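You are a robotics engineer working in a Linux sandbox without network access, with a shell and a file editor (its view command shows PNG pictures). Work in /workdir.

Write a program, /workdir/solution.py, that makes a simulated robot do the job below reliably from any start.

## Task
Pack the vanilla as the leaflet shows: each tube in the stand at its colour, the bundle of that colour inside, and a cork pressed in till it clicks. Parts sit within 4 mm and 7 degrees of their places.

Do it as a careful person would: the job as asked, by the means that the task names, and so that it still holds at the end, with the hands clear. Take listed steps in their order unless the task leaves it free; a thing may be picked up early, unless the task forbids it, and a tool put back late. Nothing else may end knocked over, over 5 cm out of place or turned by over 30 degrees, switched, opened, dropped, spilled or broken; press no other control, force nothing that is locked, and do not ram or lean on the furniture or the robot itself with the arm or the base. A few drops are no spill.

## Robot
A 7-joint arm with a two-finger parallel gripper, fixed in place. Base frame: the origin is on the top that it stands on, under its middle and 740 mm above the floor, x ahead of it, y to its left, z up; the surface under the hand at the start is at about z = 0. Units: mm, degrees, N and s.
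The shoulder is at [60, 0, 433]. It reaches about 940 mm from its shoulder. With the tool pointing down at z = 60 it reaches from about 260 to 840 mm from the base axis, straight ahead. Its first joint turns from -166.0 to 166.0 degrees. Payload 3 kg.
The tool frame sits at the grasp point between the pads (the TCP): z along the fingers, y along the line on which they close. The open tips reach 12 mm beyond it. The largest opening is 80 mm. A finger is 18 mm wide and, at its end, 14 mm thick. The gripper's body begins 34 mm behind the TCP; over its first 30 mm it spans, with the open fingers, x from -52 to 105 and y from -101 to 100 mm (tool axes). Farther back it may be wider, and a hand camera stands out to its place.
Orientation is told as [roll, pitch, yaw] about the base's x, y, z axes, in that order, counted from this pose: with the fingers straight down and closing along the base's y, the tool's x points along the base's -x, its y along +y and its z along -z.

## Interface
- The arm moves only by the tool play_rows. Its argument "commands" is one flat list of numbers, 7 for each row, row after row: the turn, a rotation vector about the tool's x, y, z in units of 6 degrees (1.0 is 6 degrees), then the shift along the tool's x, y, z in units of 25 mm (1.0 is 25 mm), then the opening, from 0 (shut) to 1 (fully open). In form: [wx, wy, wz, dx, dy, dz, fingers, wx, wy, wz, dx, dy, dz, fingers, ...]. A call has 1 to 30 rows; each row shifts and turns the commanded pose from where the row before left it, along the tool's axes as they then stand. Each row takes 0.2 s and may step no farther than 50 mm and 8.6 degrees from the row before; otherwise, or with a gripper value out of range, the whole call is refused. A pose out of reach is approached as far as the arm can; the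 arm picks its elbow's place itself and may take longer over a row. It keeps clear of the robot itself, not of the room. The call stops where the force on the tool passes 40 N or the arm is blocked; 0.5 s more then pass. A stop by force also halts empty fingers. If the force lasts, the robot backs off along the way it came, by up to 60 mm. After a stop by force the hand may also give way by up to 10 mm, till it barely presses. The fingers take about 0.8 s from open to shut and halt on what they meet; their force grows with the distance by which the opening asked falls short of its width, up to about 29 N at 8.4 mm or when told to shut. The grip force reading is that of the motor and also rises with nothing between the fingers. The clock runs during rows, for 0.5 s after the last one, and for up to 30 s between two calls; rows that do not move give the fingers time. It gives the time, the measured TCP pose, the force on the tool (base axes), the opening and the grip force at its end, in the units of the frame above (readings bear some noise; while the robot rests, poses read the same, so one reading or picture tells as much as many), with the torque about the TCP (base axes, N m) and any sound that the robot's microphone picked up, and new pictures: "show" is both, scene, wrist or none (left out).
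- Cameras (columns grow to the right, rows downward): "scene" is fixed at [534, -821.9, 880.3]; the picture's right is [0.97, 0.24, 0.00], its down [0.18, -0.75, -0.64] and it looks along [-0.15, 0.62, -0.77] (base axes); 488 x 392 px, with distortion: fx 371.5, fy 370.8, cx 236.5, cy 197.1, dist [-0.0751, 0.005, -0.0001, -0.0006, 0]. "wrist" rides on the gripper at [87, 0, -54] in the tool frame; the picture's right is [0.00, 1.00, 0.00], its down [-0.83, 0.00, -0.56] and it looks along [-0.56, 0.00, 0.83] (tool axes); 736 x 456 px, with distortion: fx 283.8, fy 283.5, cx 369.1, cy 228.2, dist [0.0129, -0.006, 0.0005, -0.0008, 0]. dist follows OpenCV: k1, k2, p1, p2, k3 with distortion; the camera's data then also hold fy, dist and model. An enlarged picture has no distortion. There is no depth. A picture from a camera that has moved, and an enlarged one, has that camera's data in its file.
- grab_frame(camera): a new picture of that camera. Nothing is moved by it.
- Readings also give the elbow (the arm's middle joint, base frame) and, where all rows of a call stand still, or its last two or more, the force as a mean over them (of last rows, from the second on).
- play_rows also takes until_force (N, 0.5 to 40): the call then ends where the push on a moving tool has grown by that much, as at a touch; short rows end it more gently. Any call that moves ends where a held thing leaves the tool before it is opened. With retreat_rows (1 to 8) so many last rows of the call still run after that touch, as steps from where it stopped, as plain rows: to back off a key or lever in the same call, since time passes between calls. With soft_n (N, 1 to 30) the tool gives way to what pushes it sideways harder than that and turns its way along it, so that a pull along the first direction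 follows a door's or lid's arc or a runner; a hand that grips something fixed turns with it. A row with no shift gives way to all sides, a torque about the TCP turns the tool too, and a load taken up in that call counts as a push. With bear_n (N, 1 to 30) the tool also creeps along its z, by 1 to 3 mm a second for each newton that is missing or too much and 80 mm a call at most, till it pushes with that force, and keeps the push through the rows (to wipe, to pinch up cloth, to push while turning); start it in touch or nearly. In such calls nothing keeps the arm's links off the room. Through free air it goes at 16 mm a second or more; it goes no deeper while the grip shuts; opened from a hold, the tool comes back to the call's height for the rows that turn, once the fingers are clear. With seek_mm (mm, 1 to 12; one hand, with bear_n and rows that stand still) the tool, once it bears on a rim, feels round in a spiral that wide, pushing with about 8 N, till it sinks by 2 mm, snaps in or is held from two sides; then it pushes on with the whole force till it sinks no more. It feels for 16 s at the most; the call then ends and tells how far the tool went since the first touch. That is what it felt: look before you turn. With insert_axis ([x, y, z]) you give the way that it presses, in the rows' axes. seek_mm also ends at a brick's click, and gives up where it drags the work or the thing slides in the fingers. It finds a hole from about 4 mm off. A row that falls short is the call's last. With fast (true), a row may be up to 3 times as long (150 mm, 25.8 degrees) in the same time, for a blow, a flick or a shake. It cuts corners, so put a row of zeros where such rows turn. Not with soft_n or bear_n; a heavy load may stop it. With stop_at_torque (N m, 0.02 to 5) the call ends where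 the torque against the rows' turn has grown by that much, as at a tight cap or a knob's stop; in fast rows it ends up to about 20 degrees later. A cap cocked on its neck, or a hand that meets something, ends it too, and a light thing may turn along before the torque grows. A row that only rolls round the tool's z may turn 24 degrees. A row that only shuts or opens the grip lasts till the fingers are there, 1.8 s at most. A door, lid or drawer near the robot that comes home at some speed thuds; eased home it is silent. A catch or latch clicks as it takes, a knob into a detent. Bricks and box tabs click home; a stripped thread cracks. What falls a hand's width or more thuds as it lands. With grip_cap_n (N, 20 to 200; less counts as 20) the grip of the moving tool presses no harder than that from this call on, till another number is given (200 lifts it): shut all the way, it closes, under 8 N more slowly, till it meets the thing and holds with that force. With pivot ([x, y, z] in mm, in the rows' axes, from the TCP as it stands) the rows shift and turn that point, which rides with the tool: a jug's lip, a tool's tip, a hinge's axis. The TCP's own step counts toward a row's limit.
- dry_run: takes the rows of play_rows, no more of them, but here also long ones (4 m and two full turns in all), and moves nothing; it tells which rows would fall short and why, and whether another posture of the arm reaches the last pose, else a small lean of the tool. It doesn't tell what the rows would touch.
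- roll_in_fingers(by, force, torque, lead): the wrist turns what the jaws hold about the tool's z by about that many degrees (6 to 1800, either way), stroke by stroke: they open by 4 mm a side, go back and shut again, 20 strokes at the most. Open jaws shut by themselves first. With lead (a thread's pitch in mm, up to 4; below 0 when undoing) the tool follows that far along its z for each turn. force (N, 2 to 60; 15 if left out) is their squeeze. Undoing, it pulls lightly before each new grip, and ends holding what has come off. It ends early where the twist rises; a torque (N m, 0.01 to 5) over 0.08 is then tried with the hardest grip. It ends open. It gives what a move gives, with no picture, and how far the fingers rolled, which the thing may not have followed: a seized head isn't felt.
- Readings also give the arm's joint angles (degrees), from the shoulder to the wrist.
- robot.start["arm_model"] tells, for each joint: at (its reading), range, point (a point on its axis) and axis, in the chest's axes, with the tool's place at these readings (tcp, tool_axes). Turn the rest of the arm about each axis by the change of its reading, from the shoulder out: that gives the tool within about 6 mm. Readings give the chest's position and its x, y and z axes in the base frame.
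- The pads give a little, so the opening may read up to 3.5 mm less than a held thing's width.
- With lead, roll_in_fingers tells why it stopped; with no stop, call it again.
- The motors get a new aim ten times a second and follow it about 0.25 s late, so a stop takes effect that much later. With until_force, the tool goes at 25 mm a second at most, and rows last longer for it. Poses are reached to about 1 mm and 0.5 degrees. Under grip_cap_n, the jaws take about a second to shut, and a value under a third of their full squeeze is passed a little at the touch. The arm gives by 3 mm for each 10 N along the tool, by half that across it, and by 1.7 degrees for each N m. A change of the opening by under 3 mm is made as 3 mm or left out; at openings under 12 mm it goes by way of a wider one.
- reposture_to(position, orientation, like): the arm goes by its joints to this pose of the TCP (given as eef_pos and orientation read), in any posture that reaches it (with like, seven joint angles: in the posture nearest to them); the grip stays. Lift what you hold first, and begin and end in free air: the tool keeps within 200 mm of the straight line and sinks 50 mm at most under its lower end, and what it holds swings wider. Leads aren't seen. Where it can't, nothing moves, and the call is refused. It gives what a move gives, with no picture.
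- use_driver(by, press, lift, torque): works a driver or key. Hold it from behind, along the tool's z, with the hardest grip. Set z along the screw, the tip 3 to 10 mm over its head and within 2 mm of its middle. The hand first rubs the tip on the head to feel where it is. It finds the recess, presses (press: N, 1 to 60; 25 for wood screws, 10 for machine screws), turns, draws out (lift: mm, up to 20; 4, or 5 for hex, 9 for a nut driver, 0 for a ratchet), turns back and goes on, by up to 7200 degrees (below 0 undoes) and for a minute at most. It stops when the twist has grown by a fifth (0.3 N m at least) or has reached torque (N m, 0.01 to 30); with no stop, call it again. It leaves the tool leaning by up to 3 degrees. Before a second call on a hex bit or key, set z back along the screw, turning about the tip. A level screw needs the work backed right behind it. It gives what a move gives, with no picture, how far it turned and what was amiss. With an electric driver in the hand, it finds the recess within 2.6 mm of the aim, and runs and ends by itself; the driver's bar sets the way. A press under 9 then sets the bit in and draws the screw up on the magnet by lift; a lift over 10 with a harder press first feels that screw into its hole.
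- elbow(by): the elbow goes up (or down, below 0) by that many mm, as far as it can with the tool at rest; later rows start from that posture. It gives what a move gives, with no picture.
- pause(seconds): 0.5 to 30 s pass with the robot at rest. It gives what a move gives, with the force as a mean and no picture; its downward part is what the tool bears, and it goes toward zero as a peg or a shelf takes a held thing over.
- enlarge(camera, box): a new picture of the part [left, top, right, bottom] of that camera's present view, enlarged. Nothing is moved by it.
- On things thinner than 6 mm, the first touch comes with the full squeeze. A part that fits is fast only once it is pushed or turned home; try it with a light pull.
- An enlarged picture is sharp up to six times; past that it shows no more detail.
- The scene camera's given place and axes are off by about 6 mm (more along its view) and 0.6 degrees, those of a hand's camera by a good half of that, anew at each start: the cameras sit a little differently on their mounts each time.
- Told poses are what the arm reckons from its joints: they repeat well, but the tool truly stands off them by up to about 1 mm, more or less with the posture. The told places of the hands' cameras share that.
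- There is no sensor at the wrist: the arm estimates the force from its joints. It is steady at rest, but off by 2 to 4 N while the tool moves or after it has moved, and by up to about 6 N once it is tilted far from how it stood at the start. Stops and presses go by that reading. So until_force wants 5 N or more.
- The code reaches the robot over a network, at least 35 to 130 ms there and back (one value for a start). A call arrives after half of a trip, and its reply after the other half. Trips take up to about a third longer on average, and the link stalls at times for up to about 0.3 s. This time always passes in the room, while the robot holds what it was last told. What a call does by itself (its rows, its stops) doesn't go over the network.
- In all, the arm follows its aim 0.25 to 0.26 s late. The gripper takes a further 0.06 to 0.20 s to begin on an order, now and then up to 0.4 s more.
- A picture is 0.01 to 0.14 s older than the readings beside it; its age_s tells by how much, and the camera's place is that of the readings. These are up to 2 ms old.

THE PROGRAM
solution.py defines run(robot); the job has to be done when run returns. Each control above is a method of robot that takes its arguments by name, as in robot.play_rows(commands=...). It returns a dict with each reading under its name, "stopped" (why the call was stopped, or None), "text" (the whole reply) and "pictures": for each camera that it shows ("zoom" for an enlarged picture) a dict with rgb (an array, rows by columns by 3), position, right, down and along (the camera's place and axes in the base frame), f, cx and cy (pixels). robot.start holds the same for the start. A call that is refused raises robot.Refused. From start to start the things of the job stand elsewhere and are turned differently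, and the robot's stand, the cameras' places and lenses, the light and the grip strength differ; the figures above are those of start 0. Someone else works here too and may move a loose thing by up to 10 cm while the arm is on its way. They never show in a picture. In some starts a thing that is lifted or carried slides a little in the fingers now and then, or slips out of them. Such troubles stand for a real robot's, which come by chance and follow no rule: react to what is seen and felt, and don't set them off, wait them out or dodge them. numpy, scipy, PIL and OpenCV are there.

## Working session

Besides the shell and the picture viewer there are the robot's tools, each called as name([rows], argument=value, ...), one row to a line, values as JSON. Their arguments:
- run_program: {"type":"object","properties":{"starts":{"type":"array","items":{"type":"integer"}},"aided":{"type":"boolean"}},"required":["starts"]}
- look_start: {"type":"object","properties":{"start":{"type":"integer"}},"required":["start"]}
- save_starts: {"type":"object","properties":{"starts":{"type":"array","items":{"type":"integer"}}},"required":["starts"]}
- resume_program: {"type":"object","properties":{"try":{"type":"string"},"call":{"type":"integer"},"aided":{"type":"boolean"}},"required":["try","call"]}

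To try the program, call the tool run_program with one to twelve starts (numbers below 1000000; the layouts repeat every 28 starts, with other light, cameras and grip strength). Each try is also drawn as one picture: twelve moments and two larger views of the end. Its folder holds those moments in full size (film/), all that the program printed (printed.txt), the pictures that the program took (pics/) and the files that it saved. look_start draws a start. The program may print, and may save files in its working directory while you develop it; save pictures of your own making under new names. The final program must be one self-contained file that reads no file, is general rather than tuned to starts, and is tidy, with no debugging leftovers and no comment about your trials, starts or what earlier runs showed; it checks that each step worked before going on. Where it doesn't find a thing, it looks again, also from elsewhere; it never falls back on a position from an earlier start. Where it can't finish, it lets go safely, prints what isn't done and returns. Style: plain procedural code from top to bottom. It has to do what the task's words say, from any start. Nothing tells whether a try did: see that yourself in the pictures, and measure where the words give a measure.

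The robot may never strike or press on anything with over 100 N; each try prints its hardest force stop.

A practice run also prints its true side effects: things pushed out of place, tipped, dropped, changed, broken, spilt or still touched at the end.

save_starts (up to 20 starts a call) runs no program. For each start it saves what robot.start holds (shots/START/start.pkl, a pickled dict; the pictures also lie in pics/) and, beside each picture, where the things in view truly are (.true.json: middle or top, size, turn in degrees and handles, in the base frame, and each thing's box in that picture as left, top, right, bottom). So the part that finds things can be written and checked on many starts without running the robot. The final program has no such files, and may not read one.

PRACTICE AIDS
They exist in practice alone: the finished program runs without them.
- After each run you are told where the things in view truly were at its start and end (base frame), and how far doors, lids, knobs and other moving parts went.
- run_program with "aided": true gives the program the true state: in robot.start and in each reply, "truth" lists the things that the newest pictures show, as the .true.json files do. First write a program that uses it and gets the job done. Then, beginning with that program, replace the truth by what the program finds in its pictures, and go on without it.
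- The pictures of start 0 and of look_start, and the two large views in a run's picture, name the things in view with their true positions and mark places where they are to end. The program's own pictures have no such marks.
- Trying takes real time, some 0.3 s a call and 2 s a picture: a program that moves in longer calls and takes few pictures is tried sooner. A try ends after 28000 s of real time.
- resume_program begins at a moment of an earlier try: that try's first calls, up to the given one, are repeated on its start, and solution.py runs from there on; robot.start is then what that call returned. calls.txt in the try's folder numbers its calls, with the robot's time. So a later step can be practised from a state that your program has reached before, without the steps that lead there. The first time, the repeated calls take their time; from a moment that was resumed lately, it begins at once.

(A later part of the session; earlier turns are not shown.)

```bash
cd /workdir && cat build.sh && wc -l src/*
```

```text
#!/bin/bash
cd /workdir
python3 - "$1" "${2:-dict()}" <<'PY'
import glob,sys
parts=[open(f).read().strip('\n') for f in sorted(glob.glob('src/*.py'))]
text='\n\n\n'.join(parts)+'\n'
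if sys.argv[1]=='dev': text+=open('devtail.py').read()+'_DROPS = '+sys.argv[2]+'\n'
open('solution.py','w').write(text)
PY
python3 -c "import ast;ast.parse(open('/workdir/solution.py').read())" && wc -l solution.py
   89 src/10_geom.py
  194 src/20_arm.py
  365 src/30_sight.py
  117 src/40_move.py
  281 src/50_look.py
  386 src/60_job.py
 1432 total
```

```bash
cd /workdir && cat src/10_geom* src/20_arm*
```

```text
import itertools
from types import SimpleNamespace

import cv2
import numpy as np
from scipy import ndimage, optimize
from scipy.spatial.transform import Rotation

UP = np.array([0.0, 0.0, 1.0])
DOWN_AXES = np.diag([-1.0, 1.0, -1.0])


def turn(axis, angle):
    """Rotation matrices about axis 0, 1 or 2, by angles in radians."""
    angle = np.asarray(angle, float)
    i, j = (axis + 1) % 3, (axis + 2) % 3
    m = np.zeros(angle.shape + (3, 3))
    m[..., axis, axis] = 1
    m[..., i, i] = m[..., j, j] = np.cos(angle)
    m[..., j, i] = np.sin(angle)
    m[..., i, j] = -m[..., j, i]
    return m


def frame(origin=(0, 0, 0), axes=np.eye(3)):
    """Poses as 4 x 4 matrices."""
    origin, axes = np.asarray(origin, float), np.asarray(axes, float)
    pose = np.zeros(np.broadcast_shapes(origin.shape[:-1], axes.shape[:-2]) + (4, 4))
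    pose[..., :3, :3], pose[..., :3, 3], pose[..., 3, 3] = axes, origin, 1
    return pose


def along(origin, axis):
    """A pose whose z lies along the axis and whose y is level."""
    axis = np.asarray(axis, float)
    lean = np.arctan2(np.hypot(axis[..., 0], axis[..., 1]), axis[..., 2])
    return frame(origin, turn(2, np.arctan2(axis[..., 1], axis[..., 0])) @ turn(1, lean))


def aligned(pose, goal):
    """The pose brought to the goal's origin and, by the least turn, to its z axis."""
    least = Rotation.align_vectors([goal[:3, 2]], [pose[:3, 2]])[0].as_matrix()
    return frame(goal[:3, 3], least @ pose[:3, :3])


def apply(pose, points):
    return np.asarray(points, float) @ np.swapaxes(pose[..., :3, :3], -1, -2) + pose[..., None, :3, 3]


def shifted(pose, by):
    pose = np.array(pose)
    pose[..., :3, 3] += by
    return pose


def rotation_vector(axes):
    return Rotation.from_matrix(axes.reshape(-1, 3, 3)).as_rotvec().reshape(axes.shape[:-1])


def roll_pitch_yaw(axes):
    yaw = np.arctan2(axes[1, 0], axes[0, 0])
    rest = turn(2, -yaw) @ axes
    return np.degrees([np.arctan2(-rest[1, 2], rest[1, 1]), np.arctan2(-rest[2, 0], rest[0, 0]), yaw])


def norm(vectors):
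    return np.linalg.norm(vectors, axis=-1)


def apart(a, b):
    """How far two poses differ: their distance, with each degree of turn counted as a millimetre."""
    return norm(a[..., :3, 3] - b[:3, 3]) + np.degrees(norm(rotation_vector(a[..., :3, :3] @ b[:3, :3].T)))


def skin(low, high, pitch):
    """Points over the faces of a box."""
    ticks = [np.linspace(a, b, int(np.ceil((b - a) / pitch)) + 1) for a, b in zip(low, high)]
    points = np.array(list(itertools.product(*ticks)))
    return points[(np.isclose(points, low) | np.isclose(points, high)).any(1)]


def rings(heights, radius, count=48):
    """Points on circles about the z axis."""
    angles = np.linspace(0, 2 * np.pi, count, endpoint=False)
    return np.array([[radius * np.cos(a), radius * np.sin(a), z] for z in heights for a in angles])


def balls(points, radius):
    return np.column_stack([points, np.full(len(points), float(radius))])
SHOULDER = np.array([60.0, 0.0, 433.0])
UPPER_ARM, FOREARM, WRIST = np.array([[82.5, 0, 316], [-82.5, 0, 384], [-88, 0, 207]])
LIMITS = np.radians([[-164, 164], [-99, 99], [-164, 164], [22, 174], [-164, 164], [-33, 140], [-209, 119]])
ELBOW_BALLS = np.array([[0, -55, 0, 70], [0, 55, 0, 70], [-55, 0, 50, 80]])
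FOREARM_BALLS = np.array([[0, 0, -290, 66], [0, 0, -245, 66], [0, 30, -200, 62], [0, 65, -160, 52], [0, 80, -110, 50],
                          [0, 85, -55, 54], [0, 80, 0, 64], [0, 35, 0, 66], [0, -5, 0, 62]])
WRIST_BALLS = np.array([[-45, 0, 0, 64], [-88, 0, -45, 60], [-88, 0, 0, 60], [-88, 0, 35, 56], [-88, 0, 65, 54]])
HAND_BALLS = np.vstack([
    balls(skin([-19, -101, -62], [19, 101, -35], 14), 3), balls(skin([-26, -101, -96], [26, 101, -76], 21), 6),
    balls(skin([-50, -15, -90], [-50, 15, -47], 15), 5), balls(skin([-28, -85, -145], [28, -45, -115], 21), 7),
    balls(rings([-112], 38, 16), 9), balls(skin([0, 50, -110], [0, 98, -110], 16), 14),
    balls(np.linspace([35, 0, -95], [80, 0, -70], 5), 11), [[87, -7, -60, 23], [87, 7, -60, 23]]])
FINGER_BALLS = np.vstack([balls(skin([-9, 0, -8], [9, 14, 12], 10), 0), balls(skin([-10, 8, -20], [10, 21, -20], 10), 0),
                          balls(skin([-10, 8, -30], [10, 26, -30], 10), 0)])
CLEAR = 40.0


def chain(q):
    """The links' axes, the elbow, the wrist and the tool's pose at these joint angles."""
    axes = [turn(2, q[..., 0])]
    for k in range(1, 7):
        axes.append(axes[-1] @ turn(2 - k % 2, q[..., k]))
    elbow = SHOULDER + axes[2] @ UPPER_ARM
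    wrist = elbow + axes[3] @ FOREARM
    return axes, elbow, wrist, frame(wrist + axes[5] @ WRIST, axes[6])


def tool_at(q):
    return chain(q)[3]


def postures(tools):
    """Joint angles for each tool pose over a sweep of the last joint; NaN where there are none."""
    last = np.arange(LIMITS[6, 0] + 0.1, LIMITS[6, 1] - 0.1, 0.06)
    sixth = tools[:, None, :3, :3] @ turn(2, -last)
    reach = tools[:, None, :3, 3] - sixth @ WRIST - SHOULDER
    a, b = norm(UPPER_ARM), norm(FOREARM)
    straight = np.arctan2(UPPER_ARM[0], UPPER_ARM[2]) - np.arctan2(FOREARM[0], FOREARM[2])
    seen6 = np.einsum("...ji,...j->...i", sixth, reach)
    with np.errstate(invalid="ignore"):
        q4 = straight + np.arccos((norm(reach) ** 2 - a * a - b * b) / (2 * a * b))
        seen4 = FOREARM + turn(1, -q4) @ UPPER_ARM
        twist = np.arcsin(-seen6[..., 1] / seen4[..., 0])
    found = []
    for q5 in (twist, np.pi - twist):
        q6 = np.arctan2(np.cos(q5) * seen4[..., 0], seen4[..., 2]) - np.arctan2(seen6[..., 0], seen6[..., 2])
        third = sixth @ turn(1, -q6) @ turn(2, -q5) @ turn(1, -q4)
        for s in (1, -1):
            q1 = np.arctan2(s * third[..., 1, 2], s * third[..., 0, 2])
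            q2 = s * np.arccos(np.clip(third[..., 2, 2], -1, 1))
            q3 = np.arctan2(s * third[..., 2, 1], -s * third[..., 2, 0])
            found.append(np.stack(np.broadcast_arrays(q1, q2, q3, q4, q5, q6, last), -1))
    middle = LIMITS.mean(1)
    return (np.concatenate(found, 1) - middle + np.pi) % (2 * np.pi) - np.pi + middle


def follow(q, goal):
    """The joint angles after a short straight move to the goal, by the least joint motion, as the arm does it."""
    for _ in range(4):
        axes, elbow, wrist, tool = chain(q)
        tip = tool[..., :3, 3]
        spins = [axes[k][..., 2 - k % 2] for k in range(7)]
        hubs = [SHOULDER, SHOULDER, SHOULDER, elbow, wrist, wrist, tip]
        rates = np.stack([np.concatenate([np.cross(s, tip - h) / 1000, s], -1) for s, h in zip(spins, hubs)], -1)
        across = np.swapaxes(rates, -1, -2)
        twist = rotation_vector(goal[..., :3, :3] @ np.swapaxes(tool[..., :3, :3], -1, -2))
        error = np.concatenate([(goal[..., :3, 3] - tip) / 1000, twist], -1)
        step = across @ np.linalg.solve(rates @ across + 1e-5 * np.eye(6), error[..., None])
        q = q + np.clip(step[..., 0], -0.25, 0.25)
    return q


def strain(q):
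    """How awkward a posture is; endless beyond the joints' limits."""
    room = np.minimum(q - LIMITS[:, 0], LIMITS[:, 1] - q)
    cost = (np.maximum(0, 1 - room / 0.35) ** 2).sum(-1) * 2 + 0.25 * q[..., 2] ** 2 + 0.2 * q[..., 4] ** 2
    return np.where((room > 0.04).all(-1), cost, np.inf)


def solid(pose, half, radius=0.0):
    """An obstacle: a box, rounded about its z by the radius."""
    return np.linalg.inv(pose), np.array(half, float), radius, pose[:3, 3], np.abs(pose[:3, :3]) @ np.add(half, [radius, radius, 0])


def clearance(points, radii, solids):
    """For each set of balls, the least distance to the solids, up to CLEAR."""
    flat = points.reshape(-1, 3)
    radii = np.broadcast_to(radii, points.shape[:-1]).reshape(-1)
    least = np.full(len(flat), CLEAR)
    x, y, z, reach = *np.array(flat.T), radii + CLEAR
    for inverse, half, radius, centre, extent in solids:
        near = np.flatnonzero(z - reach < centre[2] + extent[2])
        near = near[np.abs(x[near] - centre[0]) < extent[0] + reach[near]]
        near = near[np.abs(y[near] - centre[1]) < extent[1] + reach[near]]
        out = np.abs(apply(inverse, flat[near])) - half
        side = norm(np.maximum(out[:, :2], 0)) + np.minimum(out[:, :2].max(1), 0) - radius
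        gap = np.where((side > 0) & (out[:, 2] > 0), np.hypot(side, out[:, 2]), np.maximum(side, out[:, 2]))
        least[near] = np.minimum(least[near], gap - radii[near])
    return least.reshape(points.shape[:-1]).min(-1, initial=CLEAR)


def hand_shape(opening, load=np.zeros((0, 4))):
    finger = FINGER_BALLS + [0, opening / 2, 0, 0]
    return np.vstack([HAND_BALLS, finger, finger * [1, -1, 1, 1], load])


def hand_clearance(tools, shape, solids):
    return clearance(apply(tools, shape[:, :3]), shape[:, 3], solids)


def arm_clearance(q, solids):
    axes, elbow, wrist, _ = chain(q)
    parts = (ELBOW_BALLS, elbow, 3), (FOREARM_BALLS, wrist, 4), (WRIST_BALLS, wrist, 5)
    points = np.concatenate([apply(frame(origin, axes[k]), part[:, :3]) for part, origin, k in parts], -2)
    return clearance(points, np.concatenate([part[:, 3] for part, _, _ in parts]), solids)


def whole_clearance(q, shape, solids):
    return np.minimum(hand_clearance(tool_at(q), shape, solids), arm_clearance(q, solids))


def cramp(room):
    """The cost of having only this much room; endless where things touch."""
    return np.where(room > 1, 3 * np.maximum(0, 1 - room / 20) ** 2 + 0.3 * (1 - room / CLEAR), np.inf)


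def rate_poses(tools, shape, solids, near, legs=()):
    """For each tool pose: a cost, and the best posture at the far end of the first leg.

    The legs are straight moves from the poses that have to be possible too."""
    costs, entries = np.full(len(tools), np.inf), np.zeros((len(tools), 7))
    legs = [np.broadcast_to(leg, (len(tools), 3)) for leg in legs]
    room = hand_clearance(tools, shape, solids)
    for leg, share in itertools.product(legs, (0.25, 0.5, 0.75, 1)):
        free = room > 1
        room[free] = np.minimum(room[free], hand_clearance(shifted(tools[free], share * leg[free]), shape, solids))
    free = np.flatnonzero(room > 1)
    q = postures(tools[free])
    cost = np.nan_to_num(strain(q) + 0.15 * norm(q - near), nan=np.inf, posinf=np.inf)
    valid = np.isfinite(cost)
    cost[valid] += cramp(arm_clearance(q[valid], solids))
    best = np.argsort(cost, 1)[:, :12:3]
    row, column = np.nonzero(np.isfinite(np.take_along_axis(cost, best, 1)))
    if not len(row):
        return costs, entries
    index, chosen = free[row], q[row, best[row, column]]
    worst, q = strain(chosen) + cramp(arm_clearance(chosen, solids)), chosen
    for leg in legs[::-1]:
        q = chosen
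        for share in (1 / 3, 2 / 3, 1):
            goal = shifted(tools[index], share * leg[index])
            q = follow(q, goal)
            missed = norm(tool_at(q)[:, :3, 3] - goal[:, :3, 3]) > 1
            worst = np.maximum(worst, np.where(missed, np.inf, strain(q) + cramp(arm_clearance(q, solids))))
    total = worst + cramp(room[index]) + 0.15 * norm(q - near)
    order = np.argsort(-total)
    costs[index[order]], entries[index[order]] = total[order], q[order]
    return costs, entries


def joint_path(start, goal, shape, solids, chance):
    """Postures that lead from start to goal in straight joint moves clear of the solids; none if there is no way."""
    ends = np.array([start, goal])
    end_room, end_tips = whole_clearance(ends, shape, solids), tool_at(ends)[:, :3, 3]

    def passable(a, b, wanted):
        q = np.linspace(a, b, int(np.abs(b - a).max() / 0.025) + 2)
        tools = tool_at(q)
        way = norm(tools[:, None, :3, 3] - end_tips) + 100 * np.abs(q[:, None] - ends).max(-1)
        needed = np.minimum(wanted, (end_room - 1.5 + 0.12 * way).min(1))
        return all((whole_clearance(q[part], shape, solids) >= needed[part]).all() for part in (np.s_[::5], np.s_[:]))

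    def raised(q, steps, outward):
        away = (tool_at(q)[:3, 3] - SHOULDER) * [1, 1, 0]
        for _ in range(steps):
            higher = follow(q, shifted(tool_at(q), 40 * UP + outward * away / norm(away)))
            q = higher if np.isfinite(strain(higher)) else q
        return q

    lifts = (2, 0), (4, 0), (7, 0), (5, 25)
    for wanted in (30, 15, 6):
        if passable(start, goal, wanted):
            return [goal]
        leaves = [[]] + [[q] for q in (raised(start, *lift) for lift in lifts) if passable(start, q, wanted)]
        enters = [[]] + [[q] for q in (raised(goal, *lift) for lift in lifts) if passable(q, goal, wanted)]
        ways = [[start] + a + b + [goal] for a in leaves for b in enters if a or b]
        for spread in np.linspace(0.25, 0.6, 100):
            via = start + chance.uniform(0.2, 0.8) * (goal - start) + chance.normal([0, -0.3, 0, -0.3, 0, 0, 0], spread)
            if np.isfinite(strain(via)):
                ways.append([start] + leaves[chance.integers(len(leaves))] + [via] + enters[chance.integers(len(enters))] + [goal])
        for way in sorted(ways, key=lambda way: norm(np.diff(way, axis=0)).sum() + 0.3 * len(way)):
            if all(passable(a, b, wanted) for a, b in zip(way, way[1:])):
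                return way[1:]
    return []
```

```bash
cd /workdir && cat src/30_sight*
```

```text
COLOURS = ("red", "yellow", "green", "blue")
WOOD = np.array([0.19, -0.34, 4.4])
PALETTE = {  # log(red / green), log(blue / green) and log brightness of each kind of surface
    "red": [(1.05, -0.1, 4.0), (0.85, -0.15, 2.9), (0.65, -0.1, 4.1), (0.62, -0.14, 3.3), (0.48, -0.08, 4.4)],
    "yellow": [(0.16, -1.25, 4.3), (0.12, -1.0, 3.3), (0.14, -0.85, 3.9)],
    "green": [(-0.55, -0.5, 3.9), (-0.55, -0.5, 3.0), (-0.28, -0.3, 3.9), (-0.3, -0.35, 3.3)],
    "blue": [(-0.45, 0.55, 4.0), (-0.45, 0.45, 3.0), (-0.28, 0.32, 4.1), (-0.35, 0.25, 3.4)],
    "lid": [(0.23, -0.12, 3.7), (0.3, -0.23, 3.55), (0.13, -0.04, 3.95), (0.33, -0.23, 3.95), (0.09, -0.03, 4.15)],
    "bark": [(0.4, -0.5, 3.1), (0.31, -0.42, 2.75), (0.3, -0.2, 3.0)],
    "black": [(0.0, 0.0, 2.1)],
    "pale": [(0.0, -0.03, 5.3), (0.0, -0.03, 4.7), (0.03, -0.14, 4.5)],
    "orange": [(0.5, -1.2, 4.4), (0.45, -0.9, 4.6)],
    "wood": [(0.19, -0.34, 4.7), (0.19, -0.35, 4.25), (0.19, -0.36, 3.75), (0.3, -0.5, 4.2)],
    "grey": [(-0.02, 0.04, 3.9), (-0.02, 0.04, 3.2), (-0.26, -0.04, 4.2), (-0.26, -0.04, 3.5)]}
MIXES = {"brown": ("lid", "bark"), "gloss": ("lid", "grey"), "glass": COLOURS + ("lid", "pale", "grey")}
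SHADES = {  # finer shades, which tell a cork's head from the table and its shadows
    "top": [(0.31, -0.23, 3.55), (0.25, -0.16, 3.65), (0.19, -0.08, 3.88), (0.1, -0.03, 4.15), (0.04, -0.01, 4.55),
            (0.17, -0.13, 3.45)],
    "rim": [(0.24, -0.48, 2.95), (0.33, -0.54, 2.85), (0.42, -0.5, 3.05), (0.33, -0.42, 3.35), (0.38, -0.33, 3.3),
            (0.26, -0.36, 2.85), (0.3, -0.3, 3.75)],
    "table": [(0.15, -0.24, 4.65), (0.19, -0.34, 4.6), (0.2, -0.34, 4.15), (0.15, -0.26, 4.1), (0.18, -0.34, 3.65),
              (0.24, -0.42, 4.45), (0.23, -0.43, 3.9)],
    "grey": [(0.0, 0.0, 3.2), (0.0, 0.0, 3.7), (0.04, -0.12, 3.6), (0.02, -0.1, 4.1), (0.02, -0.11, 4.55), (0.01, -0.04, 5.0)]}
TINTS = list(PALETTE) + list(MIXES) + ["top", "head", "dark"]
PAD = np.array([[-8.8, 41, -5.6], [-8.8, 48, -5.6], [9, 48, -5.6], [9, 49.1, -5.6], [9, 49.1, 9.5], [9, 41, 9.5]])  # when fully open
PIVOT = frame([0, 42, 93])  # the TCP in the wrist camera's axes
HOLES = dict(zip(COLOURS, (-99.0, -33.0, 33.0, 99.0)))
STAND_TOP, HOLE_FLOOR, TUBE_LENGTH, BUNDLE_LENGTH, TIE, CORK_HEIGHT = 34.0, 8.0, 150.0, 126.0, 33.5, 27.0
MARGINS = {"leaflet": 8.0, "cork": 1.5}  # how far a thing's true edge may lie from its outline, where that is more than usual
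LEAFLET_LEAN = turn(0, np.radians(63))
LYING = turn(1, np.pi / 2)
RESTS = {  # the ways in which a thing can rest, before it is shifted and turned on the table
    "tube": [frame(), frame([0, 0, 15], LYING)],
    "bundle": [frame([0, 0, 22], LYING), frame([0, 0, 9], LYING), frame([0, 0, STAND_TOP + 9], LYING)],
    "cork": [frame(), frame([0, 0, CORK_HEIGHT], turn(1, np.pi)), frame([0, 0, 10], turn(1, np.radians(65))),
             frame([0, 0, 17], LYING)]}


def patch(tint, corners, count=4):
    """A flat face as (tint, points along its outline, the outline's steps), counter-clockwise from the front."""
    corners = np.array(corners, float)
    steps = (np.roll(corners, -1, 0) - corners) / count
    points = corners[:, None] + (np.arange(count)[:, None] + 0.5) * steps[:, None]
    return tint, points.reshape(-1, 3), np.repeat(steps, count, 0)


def drum(tint, low, high, radius, eye, ends=True, count=5):
    """The outline of a cylinder about z as seen from the eye; without ends, that of a band round it."""
    bearing, height = np.arctan2(eye[:, 1:2], eye[:, :1]), eye[:, 2:]
    half = np.arccos(np.minimum(1, radius / (norm(eye[:, :2])[:, None] + 1e-6)))
    under = np.where(ends & (height < low), 2 * half - 2 * np.pi, 2 * half)
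    over = np.where(ends & (height > high), 2 * np.pi - 2 * half, -2 * half)
    points, steps = [], []
    for start, sweep, z, rise, n in ((-half, under, low, 0, 10), (half, 0 * half, low, high - low, count),
                                     (half, over, high, 0, 10), (-half, 0 * half, high, low - high, count)):
        share = (np.arange(n) + 0.5) / n
        x, y = radius * np.cos(bearing + start + sweep * share), radius * np.sin(bearing + start + sweep * share)
        points.append(np.stack([x, y, z + rise * share + 0 * x], -1))
        steps.append(np.stack([-y * sweep, x * sweep, rise + 0 * x], -1) / n)
    return tint, np.concatenate(points, 1), np.concatenate(steps, 1)


def crosses(points, eye, low, high, radius):
    """Whether the lines of sight through these points pass through a cylinder about z."""
    eye, way = eye[:, None], points - eye[:, None]
    ends = np.sort([(z - eye[..., 2]) / (way[..., 2] + 1e-9) for z in (low, high)], 0)
    nearest = np.clip(-(way * eye)[..., :2].sum(-1) / (norm(way[..., :2]) ** 2 + 1e-9), *ends)
    return norm((eye + nearest[..., None] * way)[..., :2]) < radius


def cork_faces(held, eye):
    """A cork's dark head and its top, less what the stem hides; in the fingers, the stem as well."""
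    below, rise = eye[:, 2:] < 12, (eye[:, 2:] - 26) / norm(eye)[:, None]
    if held:
        head, stem = drum("brown", 13.2, 24.3, 17, eye), drum("wood", 0.9, 13.2, 11.5, eye)
        return [(0.6 * ~below, drum("brown", 13.2, 24.3, 17, eye, False)),
                (0.6 * (below & ~crosses(head[1], eye, 0.5, 12.6, 12.5)), head),
                (0.5 * (below | ~crosses(stem[1], eye, 12.6, 25, 17.5)), stem),
                (0.5 * (rise > 0), drum("gloss", 26.6, 26.7, 14.9, eye))]
    head = drum("head", 12.6, 25.5, 16.8, eye)
    _, points, steps = drum("wood", 0.5, 12.6, 11.7, eye)
    return [(0.8 * ~crosses(head[1], eye, 0.5, 12.6, 13.5), head),
            (0.8 * (below & crosses(points, eye, 12.6, 25, 14.5)), ("head", points, -steps)),
            (0.4 * (rise > 0.35), drum("top", 24, 25.5, 16.8, eye))]


def faces(thing, eye):
    """A thing's faces in its own axes, each with a weight; the first is the one to look for."""
    if thing.kind == "stand":
        mark = np.array([[-20, -34, STAND_TOP], [20, -34, STAND_TOP], [20, -23, STAND_TOP], [-20, -23, STAND_TOP]])
        return ([(1, patch(colour, mark + [x, 0, 0])) for colour, x in HOLES.items()]
                + [(0.3, patch("black", rings([STAND_TOP - 1], 15.8, 16) + [x, 0, 0], 1)) for x in HOLES.values()])
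    if thing.kind == "leaflet":
        return [(1, patch("pale", np.array([[-210, 0, 0], [210, 0, 0], [210, 297, 0], [-210, 297, 0]]) @ LEAFLET_LEAN.T, 10))]
    if thing.kind == "tube":
        return [(1, drum(thing.colour, 36, 66, 15, eye, False)), (0.35, drum("glass", 0, TUBE_LENGTH, 14.9, eye, count=12))]
    if thing.kind == "bundle":
        return ([(1, drum(thing.colour, z - 5.8, z + 5.8, 8.85, eye, False)) for z in (-TIE, TIE)]
                + [(0.3, drum("brown", 6 - TIE, TIE - 6, 8, eye, False))])
    if thing.kind == "cork":
        return cork_faces(thing.held, eye)
    if thing.kind == "pads":
        return [(np.arange(24) < 20, patch("dark", corners)) for corners in (PAD, PAD[::-1] * [1, -1, 1])]
    if thing.kind == "mug":
        return [(1, drum("pale", 0, 95, 39, eye))]
    return [(1, drum("orange", 25, 45, 33, eye))]


def outline(thing, poses, eye):
    """For each pose: points on the thing's edges, the way out across each, its length as seen, and the tints inside."""
    eye = apply(np.linalg.inv(poses), [eye])[:, 0]
    parts = faces(thing, eye)
    points, steps = (np.concatenate([np.broadcast_to(face[k], (len(poses),) + face[k].shape[-2:]) for _, face in parts], 1)
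                     for k in (1, 2))
    weights = np.concatenate([weight * np.ones((len(poses), face[1].shape[-2])) for weight, face in parts], 1)
    tints = np.concatenate([np.full(face[1].shape[-2], TINTS.index(face[0])) for _, face in parts])
    sight = points - eye[:, None]
    out = np.cross(sight / norm(sight)[..., None], steps) @ np.swapaxes(poses[:, :3, :3], -1, -2)
    return apply(poses, points), out / (norm(out)[..., None] + 1e-9), weights * norm(out), tints


def colour_features(rgb):
    logs = np.log(cv2.GaussianBlur(rgb.astype(np.float32), (0, 0), 0.6) + 6)
    return logs @ np.array([[1, 0, 1 / 3], [-1, -1, 1 / 3], [0, 1, 1 / 3]], np.float32)


def colour_cast(pictures):
    """How the camera and the light shift the colours, judged by the wooden table."""
    features = np.vstack([colour_features(picture["rgb"])[::6, ::6].reshape(-1, 3) for picture in pictures])
    middle = WOOD
    for _ in range(5):
        middle = np.median(features[(np.abs(features - middle) < [0.13, 0.15, 0.6]).all(1)], 0)
    return middle - WOOD


def likeness(features, palette, scale, other):
    """For each kind of surface in the palette, a map of its share in the pixels; other weighs for all that is not in it."""
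    planes, scale = np.moveaxis(features, -1, 0), np.float32(scale) * np.float32(6) ** 0.5
    planes = [plane / step for plane, step in zip(planes, scale)]

    def near(sample):
        return 1 / np.square(np.square(1 + sum((plane - value) ** 2 for plane, value in zip(planes, np.float32(sample) / scale))))

    maps = np.array([sum(map(near, samples)) for samples in palette.values()])
    maps /= maps.sum(0) + other
    return dict(zip(palette, maps))


def view_of(picture, cast, mount):
    """A picture as a pinhole view with a map of how much each pixel belongs to each tint."""
    rgb, f, centre = picture["rgb"], picture["f"], np.array([picture["cx"], picture["cy"]])
    if "dist" in picture:
        lens, plain = (np.array([[f, 0, centre[0]], [0, fy, centre[1]], [0, 0, 1]]) for fy in (picture["fy"], f))
        grid = cv2.initUndistortRectifyMap(lens, np.array(picture["dist"], float), None, plain, rgb.shape[1::-1], cv2.CV_32F)
        rgb = cv2.remap(rgb, *grid, cv2.INTER_LINEAR, borderMode=cv2.BORDER_REPLICATE)
    features = colour_features(rgb) - cast.astype(np.float32)
    coarse, fine = likeness(features, PALETTE, [0.09, 0.09, 0.3], 0), likeness(features, SHADES, [0.035, 0.04, 0.17], 0.01)
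    maps = np.array([*coarse.values(), *(sum(coarse[tint] for tint in mix) for mix in MIXES.values()),
                     fine["top"], fine["top"] + fine["rim"], np.clip(4.2 - features[..., 2], 0, 1)])
    axes = Rotation.from_matrix(np.column_stack([picture["right"], picture["down"], picture["along"]])).as_matrix()
    return SimpleNamespace(pose=frame(picture["position"], axes) @ mount, f=f, centre=centre, features=features, maps=maps,
                           planes=np.moveaxis(cv2.GaussianBlur(rgb.astype(np.float32), (0, 0), 0.6), -1, 0).copy())


def less_fingers(view, tool, opening):
    """The view with NaN in its maps where the fingers are."""
    mask = np.zeros_like(view.maps[0])
    for side, (low, high) in itertools.product((1, -1), (([-11, 0, -10], [12, 17, 15]), ([-12, 8, -34], [13, 30, -4]))):
        paint(mask, view, apply(tool, (skin(low, high, 99) + [0, opening / 2, 0]) * [1, side, 1]), np.nan)
    view.maps += mask
    return view


def pixels(view, points):
    seen = (points - view.pose[:3, 3]) @ view.pose[:3, :3]
    return view.f * seen[..., :2] / np.maximum(seen[..., 2:], 1e-3) + view.centre


def grain(view, points):
    """The size of a pixel at these points."""
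    return np.maximum((points - view.pose[:3, 3]) @ view.pose[:3, 2], 1) / view.f


def cut_out(view, spot):
    """The part of a view round a spot."""
    (left, top), (right, bottom) = np.maximum(0, pixels(view, spot) + np.array([[-70], [70]]) / grain(view, spot)).astype(int)
    maps, planes = (stack[:, top:bottom, left:right].copy() for stack in (view.maps, view.planes))
    return SimpleNamespace(pose=view.pose, f=view.f, centre=view.centre - [left, top], maps=maps, planes=planes)


def shares(view, tints, points):
    """How much the picture shows these tints at these points; NaN where they are out of sight."""
    u, v = np.moveaxis(pixels(view, points), -1, 0)
    return ndimage.map_coordinates(view.maps, [np.broadcast_to(tints, u.shape), v, u], order=1, cval=np.nan)


def colours(view, points):
    """The picture's red, green and blue at these points."""
    u, v = np.moveaxis(pixels(view, points), -1, 0)
    return np.stack([ndimage.map_coordinates(plane, [v, u], order=1, mode="nearest") for plane in view.planes], -1)


def unlike(a, b):
    """How clearly two colours differ, from 0 to 1, with more regard for hue than for brightness."""
    change = (a - b) / (a + b + 24)
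    hue = change - change.mean(-1, keepdims=True)
    size = (change ** 2).mean(-1) + 9 * (hue ** 2).mean(-1)
    return size / (size + 0.08 ** 2)


def paint(image, view, points, value):
    """Fills the part of the image that the hull of these points covers."""
    if (grain(view, points) > 10 / view.f).all():
        cv2.fillConvexPoly(image, cv2.convexHull(np.clip(pixels(view, points), -9000, 9000).astype(np.int32)), value)


def match(thing, poses, view, gap=None, plain=0.0):
    """For each pose: the mean contrast across the thing's edges, and the length of edge that is in sight.

    The contrast is that of the thing's own tints and, for the share given by plain, that of any two colours."""
    points, out, lengths, tints = outline(thing, poses, view.pose[:3, 3])
    out = out * np.maximum(gap or MARGINS.get(thing.kind, 0.8), 1.5 * grain(view, points))[..., None]
    contrast = shares(view, tints, points - out) - shares(view, tints, points + 1.5 * out)
    if plain:
        contrast += plain * (unlike(colours(view, points - out), colours(view, points + out)) - contrast)
    seen = (lengths * np.isfinite(contrast)).sum(1)
    return np.nansum(lengths * contrast, 1) / (seen + 1e-6), seen


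def weigh(thing, poses, views, bar, gap=None):
    """For each pose, as means over the views: the evidence, which is contrast above the bar times length, and the contrast."""
    contrast, seen = np.swapaxes([match(thing, poses, view, gap) for view in views], 0, 1)
    return ((contrast - bar) * seen).mean(0), contrast.mean(0)


def edge_points(thing, pose, view, reach):
    """Model points, with the planes through the camera in which the picture shows their edges, and weights."""
    points, out, lengths, tints = outline(thing, pose[None], view.pose[:3, 3])
    points, out, lengths = points[0], out[0], lengths[0]
    pitch = np.maximum(0.5 * grain(view, points), reach / 16)[:, None]
    offsets = np.arange(-22, 23) * pitch
    spots = points[:, None] + offsets[..., None] * out[:, None]
    drop = -4 * ndimage.gaussian_filter1d(shares(view, tints[:, None], spots), 1.6, axis=1, order=1, truncate=3)
    profile = ndimage.gaussian_filter1d(colours(view, spots), 1.0, axis=1)
    ahead, behind = (ndimage.shift(profile, [0, by, 0], order=0, mode="nearest") for by in (-2, 2))
    slope = norm(np.gradient(profile, axis=1))
    crest = slope >= ndimage.maximum_filter1d(slope, 3, axis=1)
    strength = np.nan_to_num(crest * unlike(ahead, behind) * np.clip(0.35 + 1.5 * drop, 0, 1))
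    peak = (strength * np.exp(-0.5 * (offsets / np.maximum(reach, 3 * pitch)) ** 2)).argmax(1)[:, None]
    around = slope ** 3 * (np.abs(np.arange(45) - peak) <= 2) + 1e-12
    rays = points + out * ((around * offsets).sum(1) / around.sum(1))[:, None] - view.pose[:3, 3]
    normals = out - rays * ((out * rays).sum(1) / norm(rays) ** 2)[:, None]
    trust = np.clip(2.5 * np.take_along_axis(strength, peak, 1)[:, 0] - 0.15, 0, 1)
    weights = np.sqrt(lengths / 20) * trust / (0.25 + 0.3 * grain(view, points))
    return apply(np.linalg.inv(pose), points), normals @ view.pose[:3, :3], weights


def nudge(values):
    """A small change of pose from three shifts and a rotation vector."""
    return frame(values[:3], Rotation.from_rotvec(values[3:]).as_matrix())


def fit(thing, pose, views, base, play, reach=5.0, mount_play=np.zeros(6)):
    """The pose that fits the thing's edges to the views, and the matching change to the camera's mount.

    The thing may shift and turn in the axes of base by about as much as play allows."""
    play = np.concatenate([play, mount_play])
    free, inner = np.flatnonzero(play), np.linalg.inv(base) @ pose

    def unpack(values):
        change = np.zeros(12)
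        change[free] = values * play[free]
        return base @ nudge(change[:6]) @ inner, PIVOT @ nudge(change[6:]) @ np.linalg.inv(PIVOT)

    def misfit(values, edges):
        tried, mount = unpack(values)
        misses = [(apply(np.linalg.inv(view.pose @ mount) @ tried, points) * normals).sum(1) * weights
                  for view, (points, normals, weights) in zip(views, edges)]
        misses = np.concatenate(misses)
        return np.concatenate([misses / (1 + (misses / 0.3 / width) ** 2) ** 0.35, values])

    values = np.zeros(len(free))
    for width in (reach, reach, reach / 2, reach / 4, reach / 4):
        pose, mount = unpack(values)
        moved = [SimpleNamespace(**{**vars(view), "pose": view.pose @ mount}) for view in views]
        edges = [edge_points(thing, pose, view, width) for view in moved]
        values = optimize.least_squares(misfit, values, args=(edges,), method="lm", xtol=1e-4, ftol=1e-4, max_nfev=150).x
    return unpack(values)


def upright(pose):
    return abs(pose[2, 2]) > 0.97


def key_point(thing):
    return faces(thing, np.array([[0.0, 0.0, 500.0]]))[0][1][1].reshape(-1, 3).mean(0) * (
        1 if thing.kind in ("stand", "leaflet") else UP)


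def settle(thing, pose, views, loose=False):
    """Fits a resting thing to the views, as (evidence, contrast, pose); a loose fit lets it also lean or lie higher."""
    base = frame(apply(pose, [key_point(thing)])[0], turn(2, np.arctan2(pose[1, 2], pose[0, 2])))
    turns = thing.kind in ("stand", "leaflet") or not upright(pose)
    play = [20, 20, 10 * loose, 0, 0.15 * loose, 0.3 * turns]
    pose = fit(thing, pose, views, base, play, 23 if thing.kind == "leaflet" else 5)[0]
    return *np.ravel(weigh(thing, pose[None], views, 0.3)), pose


def sightings(thing, views, hidden, possible):
    """Poses at which the views show such a thing, as (evidence, contrast, pose), from the blobs of its tint in the last one."""
    view, size = views[-1], {"leaflet": 10.0, "mug": 2.0, "orange": 2.0}.get(thing.kind, 1.0)
    key, eye = key_point(thing), view.pose[:3, 3]
    tint = TINTS.index(faces(thing, np.ones((1, 3)))[0][1][0])
    mask = cv2.morphologyEx(np.uint8(view.maps[tint] > (0.3 if thing.kind == "tube" else 0.55)), cv2.MORPH_CLOSE, np.ones((3, 3)))
    for other in hidden:
        points, out, _, tints = outline(other, other.pose[None], eye)
        if tint in tints and other.kind != "leaflet":
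            paint(mask, view, (points + 3 * out)[0, tints == tint], 0)
    _, _, stats, middles = cv2.connectedComponentsWithStats(mask)
    grid = np.array([[x, y, 0] for x in range(-2, 3) for y in range(-2, 3)]) * 4.0 * size
    found = []
    for area, middle in zip(stats[1:, cv2.CC_STAT_AREA], middles[1:]):
        ray = view.pose[:3, :3] @ [*(middle - view.centre) / view.f, 1]
        for unusual, rest in enumerate(RESTS.get(thing.kind, [frame()])):
            spot = eye + ray * (apply(rest, [key])[0, 2] - eye[2]) / min(ray[2], -1e-3)
            if not 30 * size ** 2 < area * grain(view, spot) ** 2 < 2200 * size ** 2 or not possible(spot):
                continue
            round_one = upright(rest) and thing.kind not in ("stand", "leaflet")
            poses = frame(axes=turn(2, np.linspace(0, 2 * np.pi, 1 if round_one else 90, endpoint=False))) @ rest
            poses = shifted(poses, spot - apply(poses, [key])[:, 0])
            if len(poses) > 1 and thing.kind != "leaflet":
                poses = poses[np.argsort(-weigh(thing, poses, views, 0.1, 3.5)[0])[:12]]
            for spread, keep in ((1, 8), (0.35, 1)):
                poses = shifted(np.repeat(poses, len(grid), 0), np.tile(spread * grid, (len(poses), 1)))
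                evidence, contrast = weigh(thing, poses, views, 0.1, (1 + 2.5 * spread) * size)
                poses = poses[np.argsort(-evidence)[:keep]]
            if contrast.max() < 0.3:
                continue
            evidence, contrast, pose = settle(thing, poses[0], views)
            found.append((evidence * (0.85 if unusual else 1), contrast, pose))
            if not upright(rest) and thing.kind != "cork" and contrast > 0.3 and grain(view, spot) < 1.2:
                evidence, contrast, pose = settle(thing, pose, views, loose=True)
                found.append((evidence * 0.75, contrast, pose))
    return sorted(found, key=lambda sighting: -sighting[0])


def camera_shift(view, tool):
    """How far the camera sits from its told place, in its own axes, judged by the pads of the open fingers."""
    pads = SimpleNamespace(kind="pads")
    poses = shifted(np.tile(tool, (17 ** 3, 1, 1)), list(itertools.product(np.linspace(-12, 12, 17), repeat=3)))
    contrast, _ = match(pads, poses, view, 1.0, 0.3)
    fits = np.array([fit(pads, pose, [view], pose, [3, 3, 3, 0, 0, 0], 1.5)[0] for pose in poses[np.argsort(-contrast)[:4]]])
    return (tool - fits[match(pads, fits, view, 0.4, 0.3)[0].argmax()])[:3, 3] @ view.pose[:3, :3]


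def stitched(tiles):
    """One picture from four enlarged quarters of the same view."""
    f = tiles[0]["f"]
    corner = np.array([tiles[0]["cx"], tiles[0]["cy"]])
    maps = [np.array([[f / t["f"], 0, corner[0] - t["cx"] * f / t["f"]], [0, f / t["f"], corner[1] - t["cy"] * f / t["f"]]]) for t in tiles]
    size = (maps[3] @ [*tiles[3]["rgb"].shape[1::-1], 1]).astype(int) - 3
    rgb = np.zeros((size[1], size[0], 3), np.uint8)
    for tile, matrix in zip(tiles, maps):
        cv2.warpAffine(tile["rgb"], matrix, size, rgb, cv2.INTER_LINEAR, cv2.BORDER_TRANSPARENT)
    return {**tiles[3], "rgb": rgb, "f": f, "cx": corner[0], "cy": corner[1]}
```

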